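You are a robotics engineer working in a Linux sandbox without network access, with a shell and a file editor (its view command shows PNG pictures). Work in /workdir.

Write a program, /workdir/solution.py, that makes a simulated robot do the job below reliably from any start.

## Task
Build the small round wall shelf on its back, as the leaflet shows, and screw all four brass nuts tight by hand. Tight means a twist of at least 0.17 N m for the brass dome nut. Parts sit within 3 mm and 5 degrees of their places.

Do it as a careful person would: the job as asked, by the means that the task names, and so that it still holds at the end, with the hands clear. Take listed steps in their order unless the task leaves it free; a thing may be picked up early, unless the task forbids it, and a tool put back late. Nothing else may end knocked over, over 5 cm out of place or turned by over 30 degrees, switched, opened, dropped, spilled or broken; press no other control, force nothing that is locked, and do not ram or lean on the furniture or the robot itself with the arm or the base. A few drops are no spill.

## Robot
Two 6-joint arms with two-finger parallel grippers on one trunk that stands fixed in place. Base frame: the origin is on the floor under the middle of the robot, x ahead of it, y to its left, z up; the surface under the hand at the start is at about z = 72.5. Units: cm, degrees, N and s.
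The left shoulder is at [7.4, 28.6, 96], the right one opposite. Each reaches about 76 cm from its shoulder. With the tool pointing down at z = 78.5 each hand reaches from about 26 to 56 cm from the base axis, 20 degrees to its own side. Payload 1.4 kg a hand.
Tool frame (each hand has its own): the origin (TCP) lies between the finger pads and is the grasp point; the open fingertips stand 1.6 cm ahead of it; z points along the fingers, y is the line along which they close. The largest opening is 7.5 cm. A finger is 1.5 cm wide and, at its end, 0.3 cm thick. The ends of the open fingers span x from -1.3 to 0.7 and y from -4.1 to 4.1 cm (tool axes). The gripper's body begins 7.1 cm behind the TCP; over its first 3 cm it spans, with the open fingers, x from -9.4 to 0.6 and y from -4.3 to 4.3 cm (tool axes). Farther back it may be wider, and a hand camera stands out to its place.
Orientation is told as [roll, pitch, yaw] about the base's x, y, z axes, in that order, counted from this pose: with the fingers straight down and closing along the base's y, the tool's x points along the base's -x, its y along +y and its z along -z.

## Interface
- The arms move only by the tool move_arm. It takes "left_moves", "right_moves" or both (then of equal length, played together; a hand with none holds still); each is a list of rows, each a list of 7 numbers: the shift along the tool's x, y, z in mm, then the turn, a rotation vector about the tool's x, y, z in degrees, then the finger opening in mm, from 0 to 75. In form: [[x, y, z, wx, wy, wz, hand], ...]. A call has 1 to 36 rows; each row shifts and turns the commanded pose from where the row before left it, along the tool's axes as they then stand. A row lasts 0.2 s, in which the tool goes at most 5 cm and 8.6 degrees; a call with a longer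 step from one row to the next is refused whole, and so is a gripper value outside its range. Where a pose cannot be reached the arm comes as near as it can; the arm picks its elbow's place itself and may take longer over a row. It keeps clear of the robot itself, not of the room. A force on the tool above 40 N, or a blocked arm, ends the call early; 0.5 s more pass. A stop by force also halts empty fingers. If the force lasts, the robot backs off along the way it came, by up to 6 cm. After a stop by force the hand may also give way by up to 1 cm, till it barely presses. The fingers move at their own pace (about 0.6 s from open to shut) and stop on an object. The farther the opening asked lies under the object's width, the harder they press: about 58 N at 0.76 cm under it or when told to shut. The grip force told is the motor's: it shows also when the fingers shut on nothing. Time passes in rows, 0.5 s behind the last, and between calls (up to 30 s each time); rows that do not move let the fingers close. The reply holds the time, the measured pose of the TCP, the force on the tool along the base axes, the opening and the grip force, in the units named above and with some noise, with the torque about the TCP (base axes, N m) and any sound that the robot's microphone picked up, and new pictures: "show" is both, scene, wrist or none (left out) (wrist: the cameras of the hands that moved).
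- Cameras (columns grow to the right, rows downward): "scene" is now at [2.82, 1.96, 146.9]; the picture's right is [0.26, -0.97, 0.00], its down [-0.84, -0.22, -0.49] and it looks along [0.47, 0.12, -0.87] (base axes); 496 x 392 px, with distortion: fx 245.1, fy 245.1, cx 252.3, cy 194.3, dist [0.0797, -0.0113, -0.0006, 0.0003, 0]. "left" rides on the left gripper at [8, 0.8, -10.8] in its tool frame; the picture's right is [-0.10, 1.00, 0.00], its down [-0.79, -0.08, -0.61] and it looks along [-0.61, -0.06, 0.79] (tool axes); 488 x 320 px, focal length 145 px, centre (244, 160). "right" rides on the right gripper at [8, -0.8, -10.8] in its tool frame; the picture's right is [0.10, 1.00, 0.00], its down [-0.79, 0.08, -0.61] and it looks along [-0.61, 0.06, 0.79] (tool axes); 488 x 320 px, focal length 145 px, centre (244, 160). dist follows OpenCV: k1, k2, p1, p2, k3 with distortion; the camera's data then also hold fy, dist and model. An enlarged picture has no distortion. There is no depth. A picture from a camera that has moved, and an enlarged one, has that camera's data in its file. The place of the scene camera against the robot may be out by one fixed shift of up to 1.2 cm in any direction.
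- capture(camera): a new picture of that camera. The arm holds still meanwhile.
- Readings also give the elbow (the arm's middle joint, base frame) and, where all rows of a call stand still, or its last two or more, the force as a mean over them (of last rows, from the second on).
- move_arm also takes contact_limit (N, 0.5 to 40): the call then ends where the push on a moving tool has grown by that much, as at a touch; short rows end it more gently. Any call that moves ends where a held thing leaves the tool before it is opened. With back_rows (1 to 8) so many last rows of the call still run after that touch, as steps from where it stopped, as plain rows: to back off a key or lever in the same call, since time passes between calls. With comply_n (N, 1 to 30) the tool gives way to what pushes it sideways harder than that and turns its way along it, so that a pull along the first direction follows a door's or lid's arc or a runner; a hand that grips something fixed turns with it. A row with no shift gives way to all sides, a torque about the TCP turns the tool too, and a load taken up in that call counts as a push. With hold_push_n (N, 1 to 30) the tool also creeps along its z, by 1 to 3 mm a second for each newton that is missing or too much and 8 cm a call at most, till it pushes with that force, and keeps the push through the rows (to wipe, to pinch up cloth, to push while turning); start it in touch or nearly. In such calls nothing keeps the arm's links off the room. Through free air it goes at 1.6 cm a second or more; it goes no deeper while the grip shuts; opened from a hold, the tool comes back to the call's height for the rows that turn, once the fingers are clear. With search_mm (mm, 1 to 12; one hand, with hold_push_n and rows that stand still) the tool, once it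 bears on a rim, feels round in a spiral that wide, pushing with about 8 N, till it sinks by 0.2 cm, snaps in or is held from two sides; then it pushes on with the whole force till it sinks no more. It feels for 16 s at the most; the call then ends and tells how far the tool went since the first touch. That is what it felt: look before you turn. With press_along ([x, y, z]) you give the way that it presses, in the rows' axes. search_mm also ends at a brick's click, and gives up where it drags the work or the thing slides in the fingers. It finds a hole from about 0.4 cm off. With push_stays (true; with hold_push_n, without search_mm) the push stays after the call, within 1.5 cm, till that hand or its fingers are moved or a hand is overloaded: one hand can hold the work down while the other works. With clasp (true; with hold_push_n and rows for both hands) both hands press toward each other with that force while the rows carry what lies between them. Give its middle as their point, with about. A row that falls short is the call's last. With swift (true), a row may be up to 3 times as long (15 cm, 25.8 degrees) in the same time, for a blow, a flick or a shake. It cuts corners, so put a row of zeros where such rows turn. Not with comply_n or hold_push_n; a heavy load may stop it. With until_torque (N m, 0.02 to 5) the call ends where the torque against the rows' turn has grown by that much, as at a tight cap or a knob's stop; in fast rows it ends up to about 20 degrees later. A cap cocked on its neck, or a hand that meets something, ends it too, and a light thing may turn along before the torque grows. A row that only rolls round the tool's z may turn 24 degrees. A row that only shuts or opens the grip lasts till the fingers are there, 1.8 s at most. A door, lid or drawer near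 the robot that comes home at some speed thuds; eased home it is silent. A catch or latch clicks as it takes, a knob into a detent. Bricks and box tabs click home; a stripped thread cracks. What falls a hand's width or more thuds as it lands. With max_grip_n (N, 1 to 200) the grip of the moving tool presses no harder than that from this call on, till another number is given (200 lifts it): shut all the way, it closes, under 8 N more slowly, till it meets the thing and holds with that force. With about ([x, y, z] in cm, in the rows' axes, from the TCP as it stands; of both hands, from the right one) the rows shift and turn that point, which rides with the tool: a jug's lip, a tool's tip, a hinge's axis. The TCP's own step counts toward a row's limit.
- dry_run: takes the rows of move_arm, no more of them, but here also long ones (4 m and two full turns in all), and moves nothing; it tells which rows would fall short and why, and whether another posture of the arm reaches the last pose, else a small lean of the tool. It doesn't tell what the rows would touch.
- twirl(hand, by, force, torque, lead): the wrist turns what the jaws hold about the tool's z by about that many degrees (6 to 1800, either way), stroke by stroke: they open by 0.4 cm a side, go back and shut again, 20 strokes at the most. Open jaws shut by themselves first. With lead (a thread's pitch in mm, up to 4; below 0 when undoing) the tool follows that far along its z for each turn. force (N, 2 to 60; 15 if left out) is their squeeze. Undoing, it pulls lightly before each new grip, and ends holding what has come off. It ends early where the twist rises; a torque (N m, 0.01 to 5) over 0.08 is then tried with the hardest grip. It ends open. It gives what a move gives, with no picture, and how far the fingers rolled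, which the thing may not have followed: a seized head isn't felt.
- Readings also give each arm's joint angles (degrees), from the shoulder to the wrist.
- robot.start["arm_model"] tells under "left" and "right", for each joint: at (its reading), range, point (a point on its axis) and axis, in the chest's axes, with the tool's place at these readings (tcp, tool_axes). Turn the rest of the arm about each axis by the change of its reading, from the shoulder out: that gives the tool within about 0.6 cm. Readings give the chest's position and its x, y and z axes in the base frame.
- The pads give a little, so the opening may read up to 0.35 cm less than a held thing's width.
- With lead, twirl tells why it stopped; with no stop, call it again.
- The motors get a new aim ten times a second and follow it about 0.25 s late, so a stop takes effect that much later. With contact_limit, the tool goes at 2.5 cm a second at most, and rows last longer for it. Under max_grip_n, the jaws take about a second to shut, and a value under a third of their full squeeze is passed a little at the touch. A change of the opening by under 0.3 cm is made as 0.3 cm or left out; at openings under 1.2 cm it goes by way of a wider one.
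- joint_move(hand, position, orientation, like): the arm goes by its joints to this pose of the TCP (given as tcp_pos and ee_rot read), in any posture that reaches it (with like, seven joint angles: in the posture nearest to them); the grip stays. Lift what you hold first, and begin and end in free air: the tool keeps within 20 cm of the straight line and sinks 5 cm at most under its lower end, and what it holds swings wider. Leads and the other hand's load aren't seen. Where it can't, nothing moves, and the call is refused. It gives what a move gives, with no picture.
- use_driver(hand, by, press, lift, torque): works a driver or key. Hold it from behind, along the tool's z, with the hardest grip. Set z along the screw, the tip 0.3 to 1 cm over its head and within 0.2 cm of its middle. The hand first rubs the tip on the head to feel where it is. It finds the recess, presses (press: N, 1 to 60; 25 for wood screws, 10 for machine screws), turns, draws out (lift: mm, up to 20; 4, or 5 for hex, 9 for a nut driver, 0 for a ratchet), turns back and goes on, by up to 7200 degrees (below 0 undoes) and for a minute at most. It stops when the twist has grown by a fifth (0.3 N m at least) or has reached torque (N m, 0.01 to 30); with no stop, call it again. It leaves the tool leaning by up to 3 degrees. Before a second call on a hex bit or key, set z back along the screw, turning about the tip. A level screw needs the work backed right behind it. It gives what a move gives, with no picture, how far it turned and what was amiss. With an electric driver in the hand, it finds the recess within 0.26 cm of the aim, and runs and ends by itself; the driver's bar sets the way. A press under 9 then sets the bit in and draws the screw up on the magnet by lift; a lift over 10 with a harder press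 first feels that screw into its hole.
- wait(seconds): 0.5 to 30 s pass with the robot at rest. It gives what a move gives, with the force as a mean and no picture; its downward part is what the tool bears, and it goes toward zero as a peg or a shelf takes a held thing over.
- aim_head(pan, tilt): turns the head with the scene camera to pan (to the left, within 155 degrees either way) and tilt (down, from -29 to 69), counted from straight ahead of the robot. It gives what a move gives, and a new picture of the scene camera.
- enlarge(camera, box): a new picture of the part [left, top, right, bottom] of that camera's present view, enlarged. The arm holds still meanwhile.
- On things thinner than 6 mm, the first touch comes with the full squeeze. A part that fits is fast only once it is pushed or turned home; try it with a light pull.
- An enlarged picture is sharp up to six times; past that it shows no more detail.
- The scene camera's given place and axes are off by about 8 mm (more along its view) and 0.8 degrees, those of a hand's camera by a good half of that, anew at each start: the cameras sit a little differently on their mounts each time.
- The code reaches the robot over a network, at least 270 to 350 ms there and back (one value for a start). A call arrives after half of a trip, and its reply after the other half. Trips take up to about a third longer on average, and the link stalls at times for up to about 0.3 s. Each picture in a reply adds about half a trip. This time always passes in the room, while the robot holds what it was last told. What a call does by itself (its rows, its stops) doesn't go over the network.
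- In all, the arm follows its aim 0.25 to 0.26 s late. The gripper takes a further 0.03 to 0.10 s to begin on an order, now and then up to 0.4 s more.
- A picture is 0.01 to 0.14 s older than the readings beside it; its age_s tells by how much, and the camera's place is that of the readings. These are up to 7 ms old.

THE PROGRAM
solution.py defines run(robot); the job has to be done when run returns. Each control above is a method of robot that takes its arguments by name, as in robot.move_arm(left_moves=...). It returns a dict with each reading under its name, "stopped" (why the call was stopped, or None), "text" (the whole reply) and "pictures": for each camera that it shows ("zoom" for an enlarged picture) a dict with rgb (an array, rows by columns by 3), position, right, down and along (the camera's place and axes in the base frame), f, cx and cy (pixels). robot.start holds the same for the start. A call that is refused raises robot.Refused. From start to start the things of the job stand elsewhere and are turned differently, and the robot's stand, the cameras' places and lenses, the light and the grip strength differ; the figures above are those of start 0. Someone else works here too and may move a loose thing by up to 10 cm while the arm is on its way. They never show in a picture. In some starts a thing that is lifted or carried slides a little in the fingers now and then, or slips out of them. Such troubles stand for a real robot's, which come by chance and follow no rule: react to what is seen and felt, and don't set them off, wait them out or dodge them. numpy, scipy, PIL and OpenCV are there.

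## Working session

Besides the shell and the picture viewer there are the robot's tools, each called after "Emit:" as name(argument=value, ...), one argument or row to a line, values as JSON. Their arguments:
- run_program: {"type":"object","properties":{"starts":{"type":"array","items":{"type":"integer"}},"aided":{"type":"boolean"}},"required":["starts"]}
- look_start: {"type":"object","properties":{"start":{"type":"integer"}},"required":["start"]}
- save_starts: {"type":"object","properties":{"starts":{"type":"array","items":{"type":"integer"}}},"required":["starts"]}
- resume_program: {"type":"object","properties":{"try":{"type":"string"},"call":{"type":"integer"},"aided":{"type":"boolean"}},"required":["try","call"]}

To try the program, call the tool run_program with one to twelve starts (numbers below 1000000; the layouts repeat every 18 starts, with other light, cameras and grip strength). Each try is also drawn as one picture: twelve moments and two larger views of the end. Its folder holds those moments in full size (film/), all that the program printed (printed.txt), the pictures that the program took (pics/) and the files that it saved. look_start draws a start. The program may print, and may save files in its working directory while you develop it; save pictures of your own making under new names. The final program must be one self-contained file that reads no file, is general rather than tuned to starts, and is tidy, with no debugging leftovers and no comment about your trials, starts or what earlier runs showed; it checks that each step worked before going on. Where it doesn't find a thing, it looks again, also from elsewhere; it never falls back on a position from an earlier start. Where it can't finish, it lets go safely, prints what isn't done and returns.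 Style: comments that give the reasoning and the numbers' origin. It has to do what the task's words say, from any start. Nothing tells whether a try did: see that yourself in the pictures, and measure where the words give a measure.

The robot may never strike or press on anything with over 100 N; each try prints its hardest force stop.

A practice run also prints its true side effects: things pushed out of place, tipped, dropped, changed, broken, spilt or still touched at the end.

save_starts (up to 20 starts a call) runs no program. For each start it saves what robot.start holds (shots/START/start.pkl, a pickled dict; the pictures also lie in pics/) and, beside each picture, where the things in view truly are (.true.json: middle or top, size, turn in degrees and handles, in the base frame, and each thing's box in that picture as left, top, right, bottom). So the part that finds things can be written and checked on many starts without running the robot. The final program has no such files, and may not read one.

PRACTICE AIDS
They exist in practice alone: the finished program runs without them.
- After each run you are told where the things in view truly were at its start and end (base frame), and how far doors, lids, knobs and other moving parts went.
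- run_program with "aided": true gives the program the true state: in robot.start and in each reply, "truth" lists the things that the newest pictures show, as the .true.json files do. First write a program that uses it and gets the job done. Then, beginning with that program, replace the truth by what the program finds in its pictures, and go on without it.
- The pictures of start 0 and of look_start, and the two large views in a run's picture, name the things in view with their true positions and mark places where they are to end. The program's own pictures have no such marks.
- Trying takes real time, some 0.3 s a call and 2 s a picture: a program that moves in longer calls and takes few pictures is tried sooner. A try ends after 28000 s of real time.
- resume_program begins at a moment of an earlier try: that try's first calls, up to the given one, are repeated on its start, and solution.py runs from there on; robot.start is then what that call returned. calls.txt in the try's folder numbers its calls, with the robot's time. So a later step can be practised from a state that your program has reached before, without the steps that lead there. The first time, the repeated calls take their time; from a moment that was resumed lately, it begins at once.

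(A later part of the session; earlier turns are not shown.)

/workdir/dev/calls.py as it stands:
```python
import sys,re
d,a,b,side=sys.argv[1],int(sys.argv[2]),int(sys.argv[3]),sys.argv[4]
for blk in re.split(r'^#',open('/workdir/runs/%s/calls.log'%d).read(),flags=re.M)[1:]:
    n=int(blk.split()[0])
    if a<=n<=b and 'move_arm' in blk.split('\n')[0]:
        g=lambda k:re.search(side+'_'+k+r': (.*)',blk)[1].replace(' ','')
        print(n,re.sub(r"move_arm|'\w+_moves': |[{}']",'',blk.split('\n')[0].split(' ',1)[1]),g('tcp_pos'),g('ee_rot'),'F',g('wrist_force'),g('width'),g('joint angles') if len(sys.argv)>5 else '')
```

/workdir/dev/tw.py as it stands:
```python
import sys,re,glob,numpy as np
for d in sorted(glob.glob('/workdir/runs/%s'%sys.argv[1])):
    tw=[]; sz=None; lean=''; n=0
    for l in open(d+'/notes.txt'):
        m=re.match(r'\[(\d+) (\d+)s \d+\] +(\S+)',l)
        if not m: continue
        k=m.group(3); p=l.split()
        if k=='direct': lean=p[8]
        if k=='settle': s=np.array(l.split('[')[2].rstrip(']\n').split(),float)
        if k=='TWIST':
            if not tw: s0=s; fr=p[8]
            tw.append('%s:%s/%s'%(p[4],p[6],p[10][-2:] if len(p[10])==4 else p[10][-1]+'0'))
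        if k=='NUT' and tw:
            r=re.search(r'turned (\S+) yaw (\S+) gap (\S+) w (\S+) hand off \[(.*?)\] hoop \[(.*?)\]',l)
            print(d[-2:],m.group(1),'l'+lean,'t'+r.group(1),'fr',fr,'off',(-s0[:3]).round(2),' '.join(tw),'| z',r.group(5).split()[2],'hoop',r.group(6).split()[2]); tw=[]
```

```bash
cd /workdir && ls runs | tail -30; ls runs/027_start39 | grep -v '^fit' | head -40; grep -n "" runs/027_start39/notes.txt | grep -v "settle\|step\|FOLLOW" | sed -n '/stances/,$p' | grep "NUT\|TWIST\|STROKE\|CHECK\|STOPPED\|TROUBLE" | head -120 | cut -c1-200
```

```text
020_start16
021_start16
022_start16
023_start16
024_start16
025_start16
026_start18
026_start19
026_start20
026_start21
026_start22
026_start23
026_start24
026_start27
026_start29
026_start32
026_start33
026_start34
027_start36
027_start37
027_start38
027_start39
027_start40
027_start41
027_start42
027_start45
027_start47
027_start50
027_start51
027_start52
calls.log
calls.txt
ck0026.pkl
ck0095.pkl
ck0179.pkl
ck0232.pkl
ck0281.pkl
ck0368.pkl
ck0450.pkl
ck0516.pkl
ck0722.pkl
ck0909.pkl
ck1131.pkl
ck1417.pkl
ck1473.pkl
ck1496.pkl
ck1519.pkl
film
film.png
follow.pkl
notes.txt
pic0004.pkl
pic0006.pkl
pic0010.pkl
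pic0012.pkl
pic0014.pkl
pic0015.pkl
pic0016.pkl
pic0017.pkl
pic0019.pkl
pic0021.pkl
pic0024.pkl
pic0026.pkl
pic0028.pkl
pic0029.pkl
pic0031.pkl
pic0032.pkl
pic0035.pkl
pic0036.pkl
pic0038.pkl
246:[232 347s 466] CHECKPOINT the far right spacer
302:[281 419s 560] CHECKPOINT the near right spacer
400:[368 580s 829] CHECKPOINT the far left spacer
533:[450 729s 1064] CHECKPOINT the near left spacer
618:[516 854s 1281] CHECKPOINT the front hoop
664:[550 926s 1383] STROKE True [ 0.01 -0.01  0.02] [ 31.85  45.79  61.09  74.78 108.9   89.81]
666:[553 926s 1389] NUT turned 178 yaw -60 gap 0.57 w 2.3 hand off [ 0.08 -0.15 -0.17] hoop [-0.    0.01 -0.09] [40.69  4.49] 0.9
668:[559 936s 1400] NUT turned 178 yaw 120 gap 0.60 w 4.2 hand off [0.09 0.2  0.37] hoop [ 0.   -0.    0.04] [40.69  4.48] 0.9
672:[562 952s 1434] STROKE True [0.04 0.06 0.03] [ 31.34  46.02  60.53  74.92 107.47  88.29]
674:[565 952s 1440] NUT turned 357 yaw -59 gap 0.55 w 2.3 hand off [ 0.1  -0.16 -0.1 ] hoop [-0.   -0.   -0.08] [40.68  4.48] 0.8
676:[572 964s 1459] NUT turned 357 yaw 120 gap 0.55 w 4.3 hand off [-0.02 -0.02 -0.1 ] hoop [-0.   -0.   -0.01] [40.68  4.47] 0.8
678:[574 979s 1506] STROKE True [ 0.13 -0.09  0.02] [ 31.7   45.99  60.76  74.85 108.13  88.7 ]
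680:[577 979s 1514] NUT turned 536 yaw -59 gap 0.49 w 2.2 hand off [ 0.02 -0.03 -0.11] hoop [-0.01  0.   -0.03] [40.67  4.47] 0.8
682:[584 990s 1535] NUT turned 536 yaw 120 gap 0.50 w 4.2 hand off [0.06 0.05 0.02] hoop [-0.   -0.    0.01] [40.67  4.47] 0.8
684:[586 1005s 1576] STROKE True [ 0.19 -0.03  0.04] [ 31.76  45.34  61.83  73.89 108.13  88.5 ]
686:[589 1005s 1582] NUT turned 715 yaw -59 gap 0.43 w 2.2 hand off [ 0.01 -0.04 -0.01] hoop [0.02 0.   0.01] [40.69  4.48] 0.8
688:[596 1016s 1600] NUT turned 715 yaw 120 gap 0.45 w 4.2 hand off [0.27 0.19 0.01] hoop [-0.01 -0.    0.03] [40.68  4.48] 0.8
694:[600 1035s 1650] STROKE True [ 0.1  -0.07  0.  ] [ 31.57  45.68  61.36  74.3  107.83  88.98]
696:[603 1035s 1657] NUT turned 896 yaw -60 gap 0.38 w 2.2 hand off [ 0.02 -0.05 -0.01] hoop [ 0.01 -0.   -0.04] [40.69  4.47] 0.8
698:[610 1047s 1673] NUT turned 896 yaw 120 gap 0.39 w 4.2 hand off [ 0.15  0.22 -0.1 ] hoop [-0.   -0.    0.01] [40.68  4.47] 0.8
700:[612 1062s 1719] STROKE True [ 0.02 -0.05  0.03] [ 31.59  45.43  62.12  73.6  108.42  88.87]
702:[615 1062s 1725] NUT turned 1076 yaw -59 gap 0.32 w 2.2 hand off [ 0.06 -0.12 -0.1 ] hoop [0.03 0.02 0.08] [40.71  4.49] 0.9
704:[621 1072s 1738] NUT turned 1076 yaw 120 gap 0.35 w 4.2 hand off [0.24 0.06 0.06] hoop [-0.   -0.    0.04] [40.71  4.49] 0.9
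708:[624 1089s 1787] STROKE True [0.06 0.13 0.01] [ 31.62  46.12  60.63  74.94 107.88  88.57]
710:[627 1089s 1794] NUT turned 1255 yaw -59 gap 0.29 w 2.2 hand off [ 0.03 -0.04  0.02] hoop [-0.04 -0.03 -0.2 ] [40.67  4.46] 0.7
712:[634 1100s 1813] NUT turned 1255 yaw 120 gap 0.30 w 4.2 hand off [0.19 0.09 0.08] hoop [-0.   -0.    0.01] [40.67  4.46] 0.7
714:[636 1116s 1855] STROKE True [-0.07  0.1   0.03] [ 31.73  45.86  61.19  74.46 108.02  88.7 ]
716:[639 1116s 1862] NUT turned 1435 yaw -59 gap 0.22 w 2.2 hand off [ 0.01 -0.01  0.07] hoop [0.03 0.02 0.08] [40.7   4.48] 0.8
718:[646 1127s 1880] NUT turned 1435 yaw 120 gap 0.24 w 4.2 hand off [ 0.23  0.09 -0.2 ] hoop [-0.   -0.    0.04] [40.7   4.47] 0.8
720:[648 1143s 1929] STROKE True [-0.08  0.31  0.01] [ 31.88  45.54  62.5   72.99 108.42  88.8 ]
722:[651 1143s 1936] NUT turned 1614 yaw -59 gap 0.18 w 2.2 hand off [-0.02 -0.   -0.22] hoop [0.03 0.02 0.13] [40.74  4.49] 1.0
724:[658 1154s 1956] NUT turned 1614 yaw 120 gap 0.19 w 4.2 hand off [-0.08 -0.04 -0.04] hoop [-0.01  0.   -0.02] [40.73  4.49] 0.9
726:[660 1170s 2006] STROKE True [-0.04  0.08  0.06] [ 31.77  45.83  61.79  73.76 108.13  88.6 ]
728:[663 1170s 2013] NUT turned 1794 yaw -59 gap 0.13 w 2.2 hand off [ 0.01 -0.04 -0.05] hoop [-0.02 -0.01 -0.1 ] [40.71  4.48] 0.8
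730:[670 1181s 2033] NUT turned 1794 yaw 120 gap 0.15 w 4.2 hand off [0.13 0.14 0.3 ] hoop [-0.01 -0.    0.01] [40.7   4.48] 0.8
736:[674 1200s 2087] STROKE True [ 0.01 -0.01  0.02] [ 31.65  46.05  61.49  74.07 108.06  88.82]
738:[677 1200s 2093] NUT turned 1973 yaw -59 gap 0.08 w 2.2 hand off [ 0.03 -0.05 -0.06] hoop [-0.01 -0.   -0.09] [40.7   4.48] 0.7
740:[683 1210s 2109] NUT turned 1973 yaw 120 gap 0.09 w 4.2 hand off [ 0.05 -0.06 -0.4 ] hoop [-0.02 -0.   -0.01] [40.68  4.47] 0.7
744:[686 1226s 2157] STROKE True [-0.14  0.09  0.05] [ 31.71  44.91  63.49  72.49 108.5   88.64]
746:[689 1226s 2164] NUT turned 2154 yaw -59 gap 0.03 w 2.2 hand off [ 0.06 -0.13  0.  ] hoop [-0.03 -0.03 -0.19] [40.65  4.45] 0.5
748:[696 1237s 2185] NUT turned 2154 yaw 120 gap 0.04 w 4.2 hand off [ 0.21  0.05 -0.06] hoop [-0.01 -0.    0.  ] [40.63  4.44] 0.5
750:[698 1243s 2198] STOPPED stopped in row 4 (right hand): the torque grew by the amount asked; the commanded pose is now the measured one [] [ 27.43  40.52  71.38  61.5   69.63 -74.  ]
751:[698 1243s 2198] STROKE False [-0.01 -0.25 -0.26] [ 27.43  40.52  71.38  61.5   69.63 -74.  ]
753:[701 1243s 2206] NUT turned 2173 yaw 100 gap 0.04 w 2.2 hand off [ 0.03 -0.07 -0.05] hoop [0.04 0.02 0.13] [40.67  4.46] 0.7
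755:[706 1250s 2222] NUT turned 2173 yaw 68 gap -0.01 w 4.2 hand off [-0.17 -0.21 -0.67] hoop [-0.    0.01  0.08] [40.67  4.47] 0.8
759:[713 1263s 2251] TWIST 1 twist 0.24 friction 0.10 w 2.26
760:[714 1265s 2259] TWIST 4 twist 0.22 friction 0.10 w 2.26
761:[715 1266s 2267] TWIST 8 twist 0.26 friction 0.10 w 2.26
762:[716 1268s 2275] TWIST 11 twist 0.33 friction 0.10 w 2.26
763:[717 1269s 2284] TWIST 14 twist 0.48 friction 0.10 w 2.26
765:[722 1272s 2305] NUT turned 2187 yaw 43 gap 0.05 w 4.2 hand off [ 0.26  0.22 -0.27] hoop [ 0.04 -0.06 -0.22] [40.71  4.41] 0.5
766:[722 1272s 2305] CHECKPOINT the far right nut
809:[755 1345s 2427] STROKE True [-0.11  0.04  0.07] [ 43.91  24.67  94.94  61.8  108.31  89.51]
811:[758 1345s 2433] NUT turned 177 yaw -48 gap 0.65 w 2.2 hand off [ 0.14 -0.13 -0.11] hoop [-0.   -0.01 -0.1 ] [40.7  4.4] 0.4
813:[764 1355s 2445] NUT turned 177 yaw 132 gap 0.53 w 4.2 hand off [0.04 0.06 0.1 ] hoop [-0.    0.01  0.1 ] [40.7   4.41] 0.5
815:[766 1371s 2488] STROKE True [ 0.04 -0.07  0.02] [ 44.03  25.2   93.8   63.21 108.39  90.13]
817:[769 1371s 2493] NUT turned 356 yaw -48 gap 0.62 w 2.2 hand off [ 0.12 -0.1   0.08] hoop [ 0.01  0.   -0.11] [40.71  4.41] 0.4
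819:[775 1381s 2504] NUT turned 356 yaw 132 gap 0.48 w 4.2 hand off [-0.16 -0.06 -0.03] hoop [-0.    0.01  0.11] [40.71  4.42] 0.5
821:[777 1397s 2546] STROKE True [0.05 0.07 0.05] [ 43.86  25.15  94.3   62.48 108.27  89.61]
823:[780 1397s 2552] NUT turned 536 yaw -48 gap 0.56 w 2.2 hand off [ 0.15 -0.13 -0.05] hoop [-0.03 -0.04 -0.15] [40.68  4.38] 0.4
825:[787 1408s 2566] NUT turned 536 yaw 132 gap 0.44 w 4.2 hand off [-0.03  0.05  0.21] hoop [0.   0.01 0.08] [40.68  4.39] 0.4
829:[790 1426s 2610] STROKE True [0.03 0.04 0.03] [ 43.83  25.49  94.05  62.89 108.1   90.02]
831:[793 1426s 2617] NUT turned 716 yaw -48 gap 0.51 w 2.2 hand off [ 0.14 -0.11 -0.1 ] hoop [-0.02 -0.03 -0.05] [40.66  4.36] 0.4
833:[799 1436s 2629] NUT turned 716 yaw 132 gap 0.38 w 4.2 hand off [-0.07 -0.03  0.01] hoop [0.   0.01 0.05] [40.66  4.36] 0.4
835:[801 1451s 2669] STROKE True [0.   0.06 0.07] [ 44.09  25.02  94.62  62.29 108.51  89.43]
837:[804 1451s 2675] NUT turned 895 yaw -47 gap 0.46 w 2.2 hand off [ 0.11 -0.08 -0.01] hoop [-0.01 -0.02 -0.1 ] [40.65  4.35] 0.3
839:[811 1462s 2692] NUT turned 895 yaw 132 gap 0.33 w 4.2 hand off [-0.16  0.06  0.18] hoop [0.   0.   0.07] [40.65  4.35] 0.4
841:[813 1479s 2737] STROKE True [ 0.07 -0.01  0.07] [ 43.76  25.37  93.88  63.12 108.23  89.49]
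843:[816 1479s 2743] NUT turned 1075 yaw -48 gap 0.42 w 2.2 hand off [ 0.22 -0.18  0.15] hoop [-0.01 -0.01 -0.13] [40.64  4.34] 0.3
845:[822 1489s 2755] NUT turned 1075 yaw 132 gap 0.29 w 4.2 hand off [-0.09  0.06 -0.02] hoop [0.   0.   0.12] [40.64  4.35] 0.4
847:[824 1504s 2796] STROKE True [ 0.02 -0.03  0.11] [ 43.91  24.82  95.21  61.68 108.46  89.31]
849:[827 1504s 2803] NUT turned 1255 yaw -47 gap 0.36 w 2.2 hand off [ 0.15 -0.14 -0.02] hoop [-0.01 -0.01 -0.08] [40.64  4.33] 0.3
851:[834 1515s 2820] NUT turned 1255 yaw 132 gap 0.22 w 4.2 hand off [-0.03  0.02  0.12] hoop [0.   0.   0.08] [40.64  4.34] 0.4
853:[836 1531s 2864] STROKE True [-0.06  0.08  0.02] [ 44.06  25.29  94.38  62.71 108.4   89.79]
855:[839 1531s 2871] NUT turned 1435 yaw -48 gap 0.31 w 2.2 hand off [ 0.12 -0.09  0.1 ] hoop [-0.01 -0.01 -0.1 ] [40.63  4.33] 0.3
857:[845 1542s 2882] NUT turned 1435 yaw 132 gap 0.18 w 4.2 hand off [-0.04  0.08  0.14] hoop [-0.    0.    0.09] [40.63  4.33] 0.4
859:[847 1557s 2925] STROKE True [-0.05  0.01  0.05] [ 44.04  25.21  94.51  62.52 108.7   89.71]
861:[850 1557s 2932] NUT turned 1614 yaw -48 gap 0.27 w 2.2 hand off [ 0.16 -0.13  0.12] hoop [-0.   -0.01 -0.08] [40.63  4.33] 0.3
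863:[857 1569s 2947] NUT turned 1614 yaw 132 gap 0.12 w 4.2 hand off [-0.08 -0.2  -0.12] hoop [-0.    0.01  0.08] [40.63  4.33] 0.4
865:[859 1585s 2994] STROKE True [-0.24  0.19  0.03] [ 44.22  25.19  95.25  61.71 108.41  89.88]
867:[862 1585s 3001] NUT turned 1794 yaw -48 gap 0.22 w 2.2 hand off [ 0.04 -0.   -0.13] hoop [-0.03 -0.03 -0.18] [40.6  4.3] 0.2
869:[869 1596s 3016] NUT turned 1794 yaw 132 gap 0.09 w 4.2 hand off [0.06 0.04 0.26] hoop [0.   0.   0.14] [40.6  4.3] 0.3
873:[872 1613s 3060] STROKE True [ 0.01  0.08 -0.01] [ 44.12  25.28  94.94  62.1  108.4   90.  ]
875:[875 1613s 3068] NUT turned 1974 yaw -48 gap 0.16 w 2.2 hand off [ 0.11 -0.08 -0.02] hoop [-0.02 -0.02 -0.17] [40.58  4.28] 0.2
877:[881 1623s 3083] NUT turned 1974 yaw 132 gap 0.04 w 4.2 hand off [-0.11 -0.03 -0.18] hoop [0.   0.   0.14] [40.58  4.28] 0.3
879:[883 1639s 3134] STOPPED stopped in row 26 (right hand): the torque grew by the amount asked; the commanded pose is now the measured one [] [ 44.01  24.12  97.19  58.6  108.47  84.74]
880:[883 1639s 3134] STROKE False [ 0.2  -0.37 -0.16] [ 44.01  24.12  97.19  58.6  108.47  84.74]
882:[886 1639s 3142] NUT turned 2148 yaw -43 gap 0.09 w 2.2 hand off [ 0.13 -0.1  -0.15] hoop [-0.02 -0.02 -0.21] [40.57  4.26] 0.1
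884:[892 1648s 3164] NUT turned 2148 yaw 79 gap 0.04 w 4.2 hand off [ 0.11 -0.05 -0.16] hoop [-0.01  0.    0.27] [40.56  4.26] 0.4
886:[898 1660s 3177] TWIST 0 twist 0.03 friction 0.11 w 2.38
887:[899 1661s 3183] TWIST 3 twist 0.03 friction 0.11 w 2.38
888:[900 1663s 3188] TWIST 7 twist 0.13 friction 0.11 w 2.38
889:[901 1664s 3193] TWIST 10 twist 0.16 friction 0.11 w 2.38
890:[902 1666s 3199] TWIST 14 twist 0.22 friction 0.11 w 2.38
891:[903 1667s 3205] TWIST 18 twist 0.32 friction 0.11 w 2.38
892:[904 1669s 3211] TWIST 21 twist 0.35 friction 0.11 w 2.38
894:[909 1671s 3222] NUT turned 2169 yaw 51 gap 0.08 w 4.2 hand off [ 0.22  0.05 -0.13] hoop [ 0.03 -0.    0.25] [40.58  4.26] 0.6
895:[909 1671s 3222] CHECKPOINT the near right nut
959:[960 1795s 3390] STROKE True [ 0.   -0.06  0.12] [ 18.67  34.97  79.19  65.24  68.18 -97.32]
961:[963 1795s 3397] NUT turned 178 yaw -110 gap 0.52 w 2.3 hand off [-0.17 -0.16 -0.16] hoop [-0.01  0.   -0.1 ] [40.58  4.24] 0.2
963:[970 1807s 3415] NUT turned 178 yaw 69 gap 0.60 w 4.2 hand off [-0.02  0.13 -0.07] hoop [ 0.   -0.    0.03] [40.58  4.24] 0.2
965:[972 1821s 3459] STROKE True [ 0.01 -0.41  0.01] [ 19.44  35.41  78.2   65.97  70.41 -96.8 ]
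967:[975 1821s 3467] NUT turned 357 yaw -110 gap 0.48 w 2.2 hand off [-0.12 -0.05 -0.04] hoop [ 0.01  0.   -0.05] [40.59  4.24] 0.1
969:[982 1833s 3483] NUT turned 357 yaw 70 gap 0.55 w 4.2 hand off [ 0.04  0.14 -0.1 ] hoop [0.   0.   0.01] [40.59  4.24] 0.2
971:[984 1847s 3526] STROKE True [ 0.07 -0.05  0.06] [ 19.32  35.45  78.28  65.71  70.19 -96.78]
973:[987 1847s 3532] NUT turned 537 yaw -110 gap 0.43 w 2.2 hand off [-0.12 -0.07 -0.05] hoop [ 0.02 -0.   -0.09] [40.61  4.24] 0.1
975:[994 1859s 3548] NUT turned 537 yaw 70 gap 0.49 w 4.2 hand off [ 0.1   0.2  -0.03] hoop [ 0.   -0.    0.03] [40.61  4.24] 0.1
977:[996 1873s 3589] STROKE True [ 0.1  -0.06  0.07] [ 19.5   35.39  78.4   65.51  70.3  -96.33]
979:[999 1873s 3595] NUT turned 717 yaw -110 gap 0.37 w 2.2 hand off [-0.14 -0.12 -0.01] hoop [ 0.02 -0.   -0.11] [40.63  4.24] -0.0
981:[1006 1884s 3611] NUT turned 717 yaw 70 gap 0.45 w 4.2 hand off [0.34 0.   0.21] hoop [ 0.01 -0.01  0.05] [40.64  4.23] 0.0
987:[1010 1901s 3653] STROKE True [ 0.17 -0.18  0.02] [ 19.11  35.42  78.38  65.55  69.99 -97.05]
989:[1013 1901s 3660] NUT turned 897 yaw -110 gap 0.33 w 2.2 hand off [-0.09  0.03  0.02] hoop [ 0.01  0.   -0.11] [40.64  4.24] -0.1
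991:[1020 1913s 3677] NUT turned 897 yaw 70 gap 0.39 w 4.2 hand off [-0.11 -0.02 -0.21] hoop [ 0.   -0.    0.04] [40.65  4.23] -0.0
995:[1023 1929s 3723] STROKE True [ 0.1  -0.16  0.1 ] [ 19.04  35.8   77.58  66.2   69.71 -96.78]
997:[1026 1929s 3729] NUT turned 1076 yaw -110 gap 0.28 w 2.2 hand off [-0.08  0.02  0.18] hoop [ 0.04 -0.   -0.18] [40.69  4.23] -0.2
999:[1033 1940s 3745] NUT turned 1076 yaw 70 gap 0.34 w 4.2 hand off [ 0.09 -0.1  -0.12] hoop [ 0.   -0.01  0.03] [40.69  4.22] -0.2
1001:[1035 1955s 3792] STROKE True [0.22 0.27 0.03] [ 18.87  35.3   79.11  64.49  69.71 -96.79]
1003:[1038 1955s 3799] NUT turned 1255 yaw -109 gap 0.23 w 2.2 hand off [-0.06  0.14 -0.09] hoop [ 0.03 -0.01 -0.2 ] [40.73  4.22] -0.4
1005:[1045 1966s 3817] NUT turned 1255 yaw 70 gap 0.29 w 4.2 hand off [-0.21  0.1  -0.12] hoop [ 0.   -0.01  0.04] [40.73  4.21] -0.3
1007:[1047 1981s 3863] STROKE True [0.24 0.   0.03] [ 19.16  35.86  78.32  65.14  70.21 -96.64]
```

```bash
cd /workdir && python3 dev/tw.py '027_start3[69]' | cut -c1-260; python3 dev/tw.py '027_start4[17]' | cut -c1-260
```

```text
36 730 l25 t2020 fr 0.08 off [-0.06  0.05 -0.01] 0:0.38/40 | z -1.03 hoop -4.3
36 923 l20 t2165 fr 0.12 off [ 0.05  0.07 -0.13] 1:0.02/34 5:0.01/34 9:0.03/34 12:0.00/34 16:0.02/34 19:0.10/34 23:0.10/34 | z -0.31 hoop -0.05
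36 958 l20 t2209 fr 0.09 off [ 0.11 -0.02  0.03] 2:0.10/27 5:0.29/27 8:0.28/24 13:0.22/24 16:0.26/24 18:0.49/27 | z -0.43 hoop -0.1
36 1235 l35 t2177 fr 0.12 off [ 0.06 -0.28  0.31] 1:0.02/37 6:-0.05/34 10:-0.15/27 13:0.05/24 16:0.07/24 20:0.06/24 23:0.23/24 27:0.07/24 | z -0.07 hoop -0.75
36 1265 l35 t2181 fr 0.07 off [-0.01  0.01  0.  ] 1:0.50/37 | z -0.13 hoop -0.23
36 1486 l20 t2167 fr 0.13 off [-0.12 -0.05  0.14] 0:0.08/34 4:-0.05/30 9:-0.14/27 11:0.03/24 15:0.18/24 18:0.22/21 21:0.31/21 25:0.37/21 | z 0.1 hoop -0.07
36 1510 l20 t2181 fr 0.11 off [-0.12  0.12  0.04] 0:0.41/37 | z -0.09 hoop -0.25
36 1538 l20 t2228 fr 0.11 off [-0.09 -0.03  0.05] 1:0.22/37 5:0.09/37 10:0.02/30 14:-0.10/27 17:0.09/24 19:0.40/24 | z 0.03 hoop 0.03
36 1565 l20 t2037 fr 0.09 off [-0.16 -0.11  0.03] 2:0.07/37 5:0.28/40 8:0.32/37 12:0.31/34 16:0.32/27 18:0.72/27 | z -0.37 hoop 0.01
39 722 l20 t2187 fr 0.10 off [ 0.12 -0.02  0.13] 1:0.24/26 4:0.22/26 8:0.26/26 11:0.33/26 14:0.48/26 | z -0.27 hoop -0.22
39 909 l20 t2169 fr 0.11 off [ 0.11 -0.06 -0.17] 0:0.03/38 3:0.03/38 7:0.13/38 10:0.16/38 14:0.22/38 18:0.32/38 21:0.35/38 | z -0.13 hoop 0.25
39 1131 l20 t2176 fr 0.06 off [-0.07 -0.06  0.09] 1:0.24/26 4:0.31/26 7:0.39/26 | z -0.04 hoop -0.2
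39 1417 l25 t1906 fr 0.12 off [-0.01 -0.03 -0.04] 2:0.02/32 5:0.07/35 6:0.48/35 | z -2.66 hoop -0.05
39 1446 l25 t2200 fr 0.09 off [ 0.04 -0.13 -0.06] 1:0.32/23 5:0.11/23 9:0.15/23 13:0.10/23 16:0.13/23 21:0.11/23 24:0.10/23 | z -0.08 hoop -0.09
39 1473 l25 t2203 fr 0.06 off [-0.04 -0.2   0.07] 0:0.25/38 2:0.61/38 | z -0.07 hoop -0.24
39 1496 l25 t2169 fr 0.09 off [ 0.13 -0.01 -0.07] 0:0.41/29 | z -0.27 hoop 0.05
39 1519 l25 t2194 fr 0.05 off [ 0.25 -0.05 -0.06] 1:0.15/32 4:0.32/32 8:0.43/32 | z -0.35 hoop -0.13
41 1001 l20 t2189 fr 0.11 off [-0.04  0.06 -0.16] 2:0.11/24 6:0.05/24 10:0.07/24 14:0.07/23 15:0.38/23 | z -0.14 hoop -0.13
41 1202 l20 t2196 fr 0.08 off [ 0.1  -0.14  0.13] 2:0.05/31 5:0.02/27 8:0.24/25 11:0.30/25 14:0.38/25 | z -0.1 hoop 0.29
41 1498 l20 t2226 fr 0.08 off [-0.11  0.23  0.12] 1:0.21/37 6:0.10/34 10:0.02/30 14:-0.04/25 17:0.18/23 20:0.27/23 23:0.38/23 | z 0.15 hoop 0.12
41 2026 l0 t2288 fr 0.08 off [0.18 0.13 0.16] 1:0.22/24 4:0.35/24 | z -0.09 hoop -0.4
41 2052 l0 t2229 fr 0.12 off [0.23 0.11 0.07] 1:0.20/38 4:0.45/38 | z -0.3 hoop -0.32
41 2077 l0 t2211 fr 0.10 off [ 0.05 -0.16 -0.15] 3:-0.07/30 6:-0.02/25 9:0.15/23 11:0.33/23 15:0.43/23 | z -0.07 hoop 0.07
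41 2100 l0 t2201 fr 0.11 off [-0.06  0.16 -0.14] 2:-0.07/28 6:0.05/24 8:0.23/23 12:0.38/23 | z -0.12 hoop 0.06
47 664 l20 t2171 fr 0.07 off [ 0.01  0.24 -0.02] 0:-0.08/35 2:0.07/35 6:0.16/35 10:0.16/32 13:0.21/26 17:0.23/23 20:0.28/23 24:0.30/23 28:0.29/23 31:0.38/23 | z -0.18 hoop -0.16
47 850 l20 t2177 fr 0.08 off [-0.1  -0.05  0.17] 0:0.13/38 4:0.18/38 7:0.21/38 11:0.29/38 14:0.33/38 18:0.26/38 23:0.13/35 27:0.03/29 | z 0.2 hoop -0.12
47 882 l20 t2191 fr 0.11 off [-0.08 -0.17  0.08] 0:0.32/32 3:0.43/32 | z 0.06 hoop 0.09
47 1031 l25 t784 fr 0.10 off [-0.22  0.08  0.19] 1:0.07/38 5:0.03/38 8:0.12/38 10:0.49/41 | z -1.76 hoop 0.12
47 1211 l25 t2178 fr 0.10 off [-0.01  0.07 -0.08] 2:0.10/32 4:0.37/29 | z -2.02 hoop -0.02
47 1430 l5 t2349 fr 0.06 off [-0.03 -0.01 -0.14] 0:0.17/29 2:0.39/29 | z 0.32 hoop 0.39
47 1457 l5 t2188 fr 0.07 off [-0.02  0.02 -0.12] 2:0.14/35 6:0.16/35 9:0.32/32 10:0.77/32 | z -0.84 hoop -0.07
47 1478 l5 t2195 fr 0.09 off [ 0.22 -0.21  0.05] 0:0.34/29 3:0.51/29 | z 0.08 hoop 0.14
47 1506 l5 t2200 fr 0.09 off [-0.03  0.1   0.05] 2:0.07/38 6:0.06/38 9:0.07/38 13:0.07/38 17:0.13/38 21:0.11/38 24:0.13/38 28:0.11/38 | z -0.11 hoop -0.01
47 1538 l5 t2216 fr 0.04 off [ 0.22 -0.15  0.16] 0:0.05/32 4:0.02/29 8:0.04/23 10:0.34/23 12:0.59/23 | z -0.14 hoop 0.49
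```

```bash
cd /workdir && python3 dev/calls.py 027_start39 690 722 right j | cut -c1-220
```

```text
690  2 [45.16,-7.2,88.11] [-1.4,-18.5,-56.6] F [0.5,0.6,0.9] 2.23 [31.6,44.9,0.0,63.5,72.4,108.5,88.6]
691  2 [45.15,-7.19,88.11] [-1.4,-18.5,-56.6] F [-0.1,0.5,0.5] 4.23 [31.6,44.9,0.0,63.5,72.4,108.5,88.6]
692  2 [45.16,-7.19,88.11] [-1.4,-18.5,-56.6] F [-0.5,0.2,-0.3] 4.23 [31.6,44.9,0.0,63.5,72.4,108.5,88.6]
693  19, swift: True [45.9,-7.25,88.09] [-1.2,-21.2,122.0] F [-1.3,-0.5,-1.3] 4.23 [27.3,44.9,0.0,63.7,71.9,68.8,-94.6]
697  2 [45.85,-7.32,88.09] [-1.0,-21.2,121.9] F [1.4,0.7,-0.5] 2.23 [27.2,44.9,0.0,63.7,72.2,68.8,-94.6]
698  30, until_torque: 0.12 [45.75,-7.32,88.05] [-0.9,-21.3,102.8] F [-3.3,-1.6,-0.2] 2.23 [27.4,40.5,0.0,71.4,61.5,69.6,-74.0]
702  2 [45.79,-7.31,88.08] [-1.1,-21.4,103.7] F [-3.8,-1.0,-1.3] 4.23 [27.4,40.5,0.0,71.3,61.7,69.5,-75.0]
703  9, swift: True [45.37,-7.5,87.42] [1.1,-20.2,69.5] F [-0.9,-2.2,-2.0] 4.23 [28.1,36.8,0.0,79.4,49.1,76.0,-39.7]
707  6 [45.71,-7.33,88.22] [0.8,-20.6,69.7] F [-2.8,-1.8,-1.8] 4.23 [28.1,36.8,0.0,77.6,50.4,75.9,-39.9]
708  3 [45.63,-7.3,88.24] [1.1,-20.5,68.0] F [4.5,1.5,0.3] 4.23 [28.1,36.8,0.0,77.6,50.4,76.2,-38.2]
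709  3 [45.78,-7.29,88.21] [1.1,-20.5,65.0] F [7.4,3.1,1.4] 4.23 [28.2,36.8,0.0,77.8,49.4,77.0,-35.2]
710  3 [45.63,-7.37,87.9] [1.6,-20.1,61.6] F [6.2,3.1,-0.1] 4.23 [28.2,36.7,0.0,78.5,48.7,77.8,-31.9]
711  3 [45.71,-7.29,87.88] [1.8,-20.2,58.5] F [9.1,4.5,0.2] 4.23 [28.2,36.7,0.0,78.7,47.9,78.4,-28.9]
712  2 [45.63,-7.26,87.86] [1.7,-20.0,58.4] F [7.9,3.4,0.2] 2.26 [28.3,36.7,0.0,78.8,47.9,78.6,-28.7]
713  3 [45.66,-7.24,87.83] [1.4,-19.9,57.9] F [3.1,1.1,-0.2] 2.26 [28.4,36.6,0.0,78.9,47.7,79.1,-28.1]
714  3 [45.68,-7.27,87.83] [1.5,-19.6,54.2] F [5.7,1.3,1.0] 2.26 [28.5,36.6,0.0,78.9,47.3,80.3,-24.5]
715  3 [45.68,-7.29,87.83] [1.5,-19.3,50.8] F [4.6,1.7,-0.5] 2.26 [28.6,36.6,0.0,79.0,47.1,81.4,-21.1]
716  3 [45.64,-7.25,87.83] [1.4,-19.2,47.2] F [7.3,3.2,1.7] 2.26 [28.8,36.3,0.0,79.4,46.4,82.7,-17.5]
717  3 [45.65,-7.27,87.83] [1.2,-19.1,44.6] F [7.6,2.8,2.2] 2.26 [29.0,36.2,0.0,79.6,46.0,83.8,-14.9]
718  2 [45.64,-7.24,87.82] [1.1,-19.3,45.1] F [-3.9,-2.0,0.0] 2.26 [29.0,36.0,0.0,79.9,45.7,83.7,-15.3]
719  2 [45.64,-7.24,87.83] [1.1,-19.3,45.2] F [-2.5,-1.4,-0.6] 4.15 [29.0,36.0,0.0,79.9,45.8,83.7,-15.4]
```

```bash
cd /workdir && grep -h -c "Dropped" runs/02[67]_*/notes.txt | tr '\n' ' '; grep "Dropped" runs/02[67]_*/notes.txt | cut -c1-200; echo; grep "TROUBLE" runs/02[67]_*/notes.txt | grep -v " nut" | cut -c1-200; echo; tail -30 runs/027_start52/notes.txt | grep -v "^\[.*fit" | cut -c1-250 | head -24
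```

```text
0 1 0 0 0 0 0 0 0 0 0 0 0 0 0 0 0 0 0 0 0 1 0 0 runs/026_start19/notes.txt:[37 73s 76] TROUBLE the long plank Dropped('a part slipped out of the fingers')
runs/027_start50/notes.txt:[1189 2091s 4259] TROUBLE the far left nut Dropped('a part slipped out of the fingers')

runs/026_start18/notes.txt:[36 70s 69] TROUBLE the long plank Trouble('it is not where it was')
runs/026_start18/notes.txt:[56 105s 114] TROUBLE the long plank Trouble('it is not where it was')
runs/026_start18/notes.txt:[71 130s 143] TROUBLE the long plank Trouble('it is not where it was')
runs/026_start18/notes.txt:[86 156s 168] TROUBLE the long plank Trouble('it is not where it was')
runs/026_start19/notes.txt:[37 73s 76] TROUBLE the long plank Dropped('a part slipped out of the fingers')
runs/026_start19/notes.txt:[51 98s 105] TROUBLE the long plank Trouble('it is not where it was')
runs/026_start21/notes.txt:[613 946s 1543] TROUBLE the front hoop Trouble('the part or the back hoop is not where it was')
runs/026_start21/notes.txt:[613 946s 1543] TROUBLE the front hoop Trouble("a place is out of the left arm's reach")
runs/026_start21/notes.txt:[613 946s 1543] TROUBLE the front hoop Trouble("a place is out of the left arm's reach")
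runs/026_start21/notes.txt:[613 946s 1543] TROUBLE the front hoop Trouble("a place is out of the left arm's reach")
runs/026_start22/notes.txt:[454 736s 1191] TROUBLE the front hoop Trouble('the part or the back hoop is not where it was')
runs/026_start24/notes.txt:[88 157s 201] TROUBLE the short plank Trouble('it is not where it was')
runs/026_start24/notes.txt:[236 377s 614] TROUBLE the far right spacer Trouble('the part or the back hoop is not where it was')
runs/026_start24/notes.txt:[422 622s 1143] TROUBLE the far right spacer Trouble('it does not go on')
runs/026_start24/notes.txt:[618 883s 1653] TROUBLE the far right spacer Trouble('it does not go on')
runs/026_start24/notes.txt:[847 1287s 2047] TROUBLE the near left spacer Trouble('no spacer could be picked up')
runs/026_start24/notes.txt:[881 1375s 2103] TROUBLE the near left spacer Trouble('no spacer could be picked up')
runs/026_start24/notes.txt:[915 1463s 2165] TROUBLE the near left spacer Trouble('no spacer could be picked up')
runs/026_start24/notes.txt:[949 1552s 2228] TROUBLE the near left spacer Trouble('no spacer could be picked up')
runs/026_start27/notes.txt:[34 63s 65] TROUBLE the long plank Trouble('it is not where it was')
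runs/026_start27/notes.txt:[55 95s 103] TROUBLE the long plank Trouble('it is not where it was')
runs/026_start27/notes.txt:[79 135s 153] TROUBLE the long plank Trouble('it is not where it was')
runs/026_start27/notes.txt:[694 1000s 1794] TROUBLE the front hoop Trouble('it does not go on')
runs/026_start27/notes.txt:[695 1006s 1814] TROUBLE the front hoop Trouble('the left arm was stopped on its way')
runs/026_start27/notes.txt:[696 1009s 1820] TROUBLE the front hoop Trouble('the left arm was stopped on its way')
runs/026_start27/notes.txt:[697 1011s 1826] TROUBLE the front hoop Trouble('the left arm was stopped on its way')
runs/026_start29/notes.txt:[532 1101s 1281] TROUBLE the near left spacer Trouble('no spacer could be picked up')
runs/026_start29/notes.txt:[760 1646s 1784] TROUBLE the near left spacer Trouble('no spacer could be picked up')
runs/026_start29/notes.txt:[991 2176s 2233] TROUBLE the near left spacer Trouble('no spacer could be picked up')
runs/026_start29/notes.txt:[1217 2712s 2721] TROUBLE the near left spacer Trouble('no spacer could be picked up')
runs/026_start33/notes.txt:[284 458s 594] TROUBLE the far left spacer Trouble('the right arm was stopped on its way')
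runs/026_start33/notes.txt:[372 658s 805] TROUBLE the near left spacer Trouble('the right arm was stopped on its way')
runs/026_start33/notes.txt:[381 679s 827] TROUBLE the near left spacer Trouble('the right arm was stopped on its way')
runs/026_start33/notes.txt:[390 699s 846] TROUBLE the near left spacer Trouble('the right arm was stopped on its way')
runs/026_start33/notes.txt:[399 720s 866] TROUBLE the near left spacer Trouble('the right arm was stopped on its way')
runs/026_start34/notes.txt:[748 1106s 1840] TROUBLE the front hoop Trouble('the part or the back hoop is not where it was')
runs/026_start34/notes.txt:[748 1106s 1840] TROUBLE the front hoop Trouble("a place is out of the left arm's reach")
runs/026_start34/notes.txt:[748 1106s 1840] TROUBLE the front hoop Trouble("a place is out of the left arm's reach")
runs/026_start34/notes.txt:[748 1106s 1840] TROUBLE the front hoop Trouble("a place is out of the left arm's reach")
runs/027_start38/notes.txt:[738 1143s 2301] TROUBLE the near left spacer Trouble('it does not slide down')
runs/027_start38/notes.txt:[1050 1607s 3346] TROUBLE the near left spacer Trouble('it does not slide down')
runs/027_start41/notes.txt:[503 759s 1536] TROUBLE the near right spacer Trouble('it does not slide down')

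[644 1118s 1846] travel right [-57.7  19.   82.   77.   90.  -17. ] room 5.1
[645 1120s 1847] STOPPED None ['right hand out of reach, approached as far as the arm can: row 2 (row 2: joint 4 at its end (1 is at the shoulder); short by 1.7 cm and 3.0 degrees)'] [ 17.01  43.35  44.48  84.89  80.14 -60.9 ]
[645 1120s 1847] travel right [-57.7  19.   82.   77.   90.  -17. ] room 5.5
[646 1121s 1848] STOPPED None ['right hand out of reach, approached as far as the arm can: row 2 (row 2: joint 4 at its end (1 is at the shoulder); short by 2.5 cm and 5.0 degrees)'] [ 14.49  40.73  47.25  85.13  81.02 -59.17]
[646 1121s 1848] travel right [-57.7  19.   82.   77.   90.  -17. ] room 6.1
[647 1122s 1849] STOPPED None ['right hand out of reach, approached as far as the arm can: row 2 (row 2: joint 4 at its end (1 is at the shoulder); short by 1.2 cm and 2.0 degrees)'] [ 10.21  38.87  48.68  85.3   82.11 -56.73]
[647 1122s 1849] TROUBLE the far right nut Trouble('the right arm was stopped on its way')
[647 1122s 1849] travel right [-57.7  19.   82.   77.   90.  -17. ] room 6.3
[648 1124s 1849] STOPPED None ['right hand out of reach, approached as far as the arm can: row 2 (row 2: joint 4 at its end (1 is at the shoulder); short by 1.3 cm and 2.0 degrees)'] [  6.19  36.07  51.2   85.52  83.32 -54.16]
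[648 1124s 1849] travel right [-57.7  19.   82.   77.   90.  -17. ] room 6.9
[649 1125s 1850] STOPPED None ['right hand out of reach, approached as far as the arm can: row 2 (row 2: joint 4 at its end (1 is at the shoulder); short by 2.2 cm and 5.0 degrees)'] [  3.67  34.99  52.09  85.68  84.11 -52.29]
[649 1125s 1850] travel right [-57.7  19.   82.   77.   90.  -17. ] room 7.2
[650 1126s 1851] STOPPED None ['right hand out of reach, approached as far as the arm can: row 2 (row 2: joint 4 at its end (1 is at the shoulder); short by 1.1 cm and 2.0 degrees)'] [ -0.37  32.2   54.3   85.79  85.22 -49.91]
[650 1126s 1851] Traceback (most recent call last):
  File "solution.py", line 2358, in run
    try: dev_run(_R, job)
         ~~~~~~~^^^^^^^^^
  File "solution.py", line 2370, in dev_run
    j.clear_hands(); j.photo(None, outline_points(j.hoop, j.front)); print('LEFT', left)
    ~~~~~~~~~~~~~^^
  File "solution.py", line 2241, in clear_hands
    self.park(arm)
    ~~~~~~~~~^^^^^
  File "solution.py", line 1359, in park
```

```bash
cd /workdir && grep -v "settle\| step\| fit0" runs/027_start38/notes.txt | sed -n '/CHECKPOINT the far left spacer/,/CHECKPOINT the near left spacer/p' | cut -c1-230 | head -70
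```

```text
[443 689s 1182] CHECKPOINT the far left spacer
[443 689s 1185] stances left (1, 1) {5: (24, -23, 180), 10: (17, -23, 180), 15: (14, -23, 180), 20: (12, -23, 180), 25: (14, -23, 180), 30: (17, -23, 180), 35: (20, -23, 180), 40: (23, -23, 165), 45: (27, -23, 150)}
[444 689s 1187] loose n0.90(59.4,-35.8) n0.89(55.0,-36.7) n0.88(47.9,-36.7) n0.87(40.9,-36.7) s0.83(44.3,-37.3) n0.48(44.1,-25.3)
[444 689s 1187] travel left [-57.7  19.   82.   77.   90.  -17. ] room 2.7
[445 701s 1191] travel right [ -9.    32.53 104.9   30.39  90.29  -1.41] room 2.5
[447 705s 1195] loose n0.81(47.5,-36.6) s0.76(44.2,-37.2) n0.74(41.7,-29.7) n0.90(59.4,-35.8) n0.89(55.0,-36.7) n0.48(44.1,-25.3)
[447 705s 1195] identify spacer 0.99 tilt 0 [ 44.02 -37.15  73.9 ] [-0.  0.  1.]
[447 705s 1198] relay right yaw -11 lean 20 cost 9 to [ 36.7  -15.44  73.4 ] [ 0.31  0.15 -0.94]
[447 705s 1198] travel right [ -8.71  32.14 113.87  16.71  90.55  -1.56] room 3.3
[455 722s 1217] width 1.47
[456 722s 1218] in hand [ 0.11 -0.    1.5 ] height 0.08 tilt 0.1
[457 725s 1220] travel right [ 26.77  25.56 125.06  12.19  89.8   -1.91] room 3.3
[463 736s 1232] loose n0.81(47.5,-36.6) n0.74(41.7,-29.7) n0.90(59.4,-35.8) n0.89(55.0,-36.7) n0.48(44.1,-25.3) s1.00(36.7,-15.4)
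[463 736s 1232] travel right [-57.7  19.   82.   77.   90.  -17. ] room 3.8
[464 742s 1235] travel left [54.1  49.6  77.33 25.15 86.64  0.69] room 3.1
[467 752s 1241] loose s0.85(36.6,-15.4) n0.81(47.5,-36.6) n0.74(41.7,-29.7) n0.90(59.4,-35.8) n0.89(55.0,-36.7) n0.48(44.1,-25.3)
[467 752s 1241] identify spacer 0.92 tilt 0 [ 36.58 -15.49  73.91] [-0. -0.  1.]
[467 752s 1241] direct left yaw -56 lean 20 cost 0
[467 752s 1241] travel left [54.31 62.03 57.44 43.28 86.94  0.64] room 3.3
[473 764s 1253] width 1.4
[474 764s 1253] in hand [ 0.24 -0.    1.37] height 0.04 tilt 0.3
[475 767s 1257] travel left [20.12 28.73 86.14 45.01 86.35  0.01] room 2.7
[498 798s 1297] pre [ 0.04 -0.   -0.17 -0.18  0.41 -1.56] bias [-0.29 -0.23 -0.62 -0.02  0.02 -0.18]
[501 802s 1302] DIP to 0.8 push 0 [0.71] rel [-0.13  0.07  0.51  0.43  1.51] lack [ 0.07  0.08  0.13 -0.07  0.03  0.02]
[505 806s 1312] SLIDE to 1.6 push 0 [0.82] rel [ 0.01 -0.04 -0.13  0.07  0.29] lack [ 0.18  0.42  1.24 -1.64  0.18 -0.11]
[509 813s 1334] SLIDE to 1.6 push 2 [0.8] rel [-0.01 -0.05 -0.46  0.03 -0.89] lack [ 0.17  0.61  0.95 -1.39  0.85  0.88]
[513 820s 1355] SLIDE to 1.6 push 4 [0.83] rel [ 0.01 -0.04 -0.39  0.16  0.47] lack [ 0.12  0.64  0.96 -1.42  0.29 -0.46]
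[513 820s 1355] SNAG 0.8280864366601008
[527 837s 1398] pre [ 0.05  0.02  0.08  0.01 -0.42  1.28] bias [-0.29 -0.23 -0.24 -1.06  0.41 -0.02]
[530 841s 1408] DIP to 1.6 push 0 [0.81] rel [-0.   -0.04 -0.01  0.25 -1.26] lack [ 0.02  1.01  0.04  0.06 -0.12 -0.03]
[533 848s 1426] DIP to 1.6 push 2 [0.82] rel [-0.01 -0.04 -0.1   0.42 -1.39] lack [ 0.08  1.01  0.12 -0.12  0.18  0.14]
[537 851s 1437] SLIDE to 1.7 push 0 [0.8] rel [-0.02 -0.03 -0.48 -0.2  -0.17] lack [ 0.13  0.96  0.64 -1.15  0.43  0.07]
[541 859s 1456] SLIDE to 1.7 push 2 [0.8] rel [-0.02 -0.04 -0.48 -0.35  0.25] lack [ 0.04  1.09  0.46 -1.01  0.26 -0.25]
[545 866s 1480] SLIDE to 1.7 push 4 [0.81] rel [-0.01 -0.03 -0.34 -0.36 -0.6 ] lack [ 0.1   1.05  0.51 -1.02  0.44  0.56]
[545 866s 1480] SNAG 0.8110911729940113
[552 874s 1504] pre [ 0.02  0.02  0.14 -0.02 -0.59  0.56] bias [-0.29 -0.23 -0.45 -0.63  0.58  0.03]
[555 878s 1516] DIP to 1.6 push 0 [0.82] rel [-0.01 -0.04  0.03  0.47 -0.62] lack [-0.05  1.01  0.02  0.1  -0.09 -0.03]
[558 884s 1538] DIP to 1.6 push 2 [0.83] rel [ 0.01 -0.04  0.01  0.55 -0.54] lack [ 0.02  1.01  0.05 -0.02  0.03 -0.09]
[562 888s 1551] SLIDE to 1.7 push 0 [0.81] rel [-0.   -0.04 -0.32 -0.23  0.09] lack [-0.01  0.87  0.83 -1.34  0.2  -0.07]
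[566 895s 1571] SLIDE to 1.7 push 2 [0.82] rel [ 0.   -0.03 -0.13 -0.3   0.39] lack [ 0.05  0.86  0.85 -1.34 -0.15 -0.41]
[570 903s 1593] SLIDE to 1.7 push 4 [0.81] rel [-0.01 -0.04 -0.32 -0.54 -0.65] lack [-0.05  1.14  0.37 -0.94  0.38  0.6 ]
[570 903s 1593] SNAG 0.8090981763871667
[579 914s 1625] pre [ 0.04 -0.03  0.15  0.19  0.01  0.73] bias [-0.29 -0.23 -0.45 -1.21  0.06  0.03]
[582 918s 1638] DIP to 1.6 push 0 [0.84] rel [ 0.02 -0.03 -0.24 -0.1  -0.74] lack [0.02 0.98 0.06 0.05 0.04 0.02]
[585 924s 1658] DIP to 1.6 push 2 [0.84] rel [ 0.02 -0.04 -0.22  0.05 -0.92] lack [ 0.05  0.89  0.25 -0.22  0.09  0.17]
[589 928s 1670] SLIDE to 1.7 push 0 [0.82] rel [-0.   -0.04 -0.27  0.12 -0.2 ] lack [ 0.08  0.57  1.34 -1.87  0.37  0.14]
[593 935s 1691] SLIDE to 1.7 push 2 [0.82] rel [-0.   -0.03 -0.53 -0.29  0.85] lack [ 0.14  1.    0.63 -1.17  0.11 -0.79]
[597 942s 1712] SLIDE to 1.7 push 4 [0.81] rel [-0.01 -0.04 -0.51 -0.43 -0.4 ] lack [ 0.06  1.11  0.44 -0.96  0.5   0.33]
[597 942s 1712] SNAG 0.8129295789617856
[611 959s 1761] pre [ 0.04  0.05 -0.01  0.13 -0.35  0.43] bias [-0.29 -0.23 -0.6  -1.75  1.12 -0.3 ]
[614 963s 1773] DIP to 1.6 push 0 [0.85] rel [ 0.03 -0.05 -0.16  0.17 -0.38] lack [-0.04  0.94  0.01  0.19 -0.07 -0.01]
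[617 970s 1793] DIP to 1.6 push 2 [0.85] rel [ 0.03 -0.05 -0.07  0.25 -0.74] lack [-0.02  0.91  0.16 -0.11  0.11  0.33]
[621 973s 1806] SLIDE to 1.8 push 0 [0.83] rel [ 0.01 -0.04 -0.11  0.3  -0.17] lack [ 0.08  0.34  1.77 -2.29  0.33  0.17]
[625 981s 1831] SLIDE to 1.8 push 2 [0.83] rel [ 0.01 -0.04  0.1  -0.36 -0.1 ] lack [-0.06  0.84  0.91 -1.46 -0.21  0.08]
[629 988s 1851] SLIDE to 1.8 push 4 [0.82] rel [ 0.   -0.04 -0.32 -0.54 -0.28] lack [-0.03  1.16  0.4  -0.93  0.23  0.26]
[629 988s 1851] SNAG 0.8199038979196445
[638 999s 1878] pre [-0.02 -0.04 -0.03 -0.23 -0.59  0.88] bias [-0.29 -0.23 -0.74 -1.56  0.71 -0.12]
[641 1003s 1890] DIP to 1.6 push 0 [0.83] rel [ 0.01 -0.04  0.2   0.39 -0.82] lack [-0.04  0.99  0.04  0.12 -0.05 -0.02]
[644 1010s 1910] DIP to 1.6 push 2 [0.82] rel [-0.01 -0.05  0.25  0.63 -1.21] lack [ 0.    0.85  0.38 -0.41  0.22  0.39]
[648 1013s 1923] SLIDE to 1.7 push 0 [0.83] rel [ 0.   -0.04 -0.28 -0.44 -0.24] lack [-0.02  1.05  0.46 -0.94  0.19  0.16]
[652 1021s 1944] SLIDE to 1.7 push 2 [0.83] rel [ 0.01 -0.04 -0.23 -0.5   0.73] lack [ 0.03  1.12  0.43 -0.9  -0.26 -0.67]
[656 1028s 1967] SLIDE to 1.7 push 4 [0.83] rel [ 0.01 -0.05 -0.24 -0.75 -0.99] lack [ 0.04  1.29  0.09 -0.54  0.33  0.84]
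[656 1028s 1967] SNAG 0.8294587982157822
[670 1045s 2015] pre [ 0.12 -0.    0.11  0.06  0.46 -0.48] bias [-0.29 -0.23 -0.74 -1.77  0.5   0.18]
[673 1049s 2027] DIP to 1.6 push 0 [0.82] rel [ 0.   -0.04 -0.12 -0.62  0.55] lack [ 0.03  1.01  0.04  0.05 -0.    0.02]
[676 1056s 2047] DIP to 1.6 push 2 [0.82] rel [-0.   -0.05 -0.15 -0.53  0.39] lack [ 0.05  1.    0.12 -0.12  0.09  0.16]
[680 1059s 2060] SLIDE to 1.7 push 0 [0.84] rel [ 0.02 -0.04 -0.13 -0.51  0.03] lack [-0.07  1.04  0.56 -1.04 -0.02 -0.03]
[684 1067s 2081] SLIDE to 1.7 push 2 [0.84] rel [ 0.01 -0.04 -0.19 -0.47 -0.01] lack [-0.01  1.02  0.53 -1.   -0.02 -0.04]
[688 1074s 2101] SLIDE to 1.7 push 4 [0.83] rel [ 0.01 -0.04 -0.59 -0.63  0.01] lack [ 0.09  1.28  0.1  -0.59  0.35 -0.02]
[688 1074s 2101] SNAG 0.8297189603443371
```

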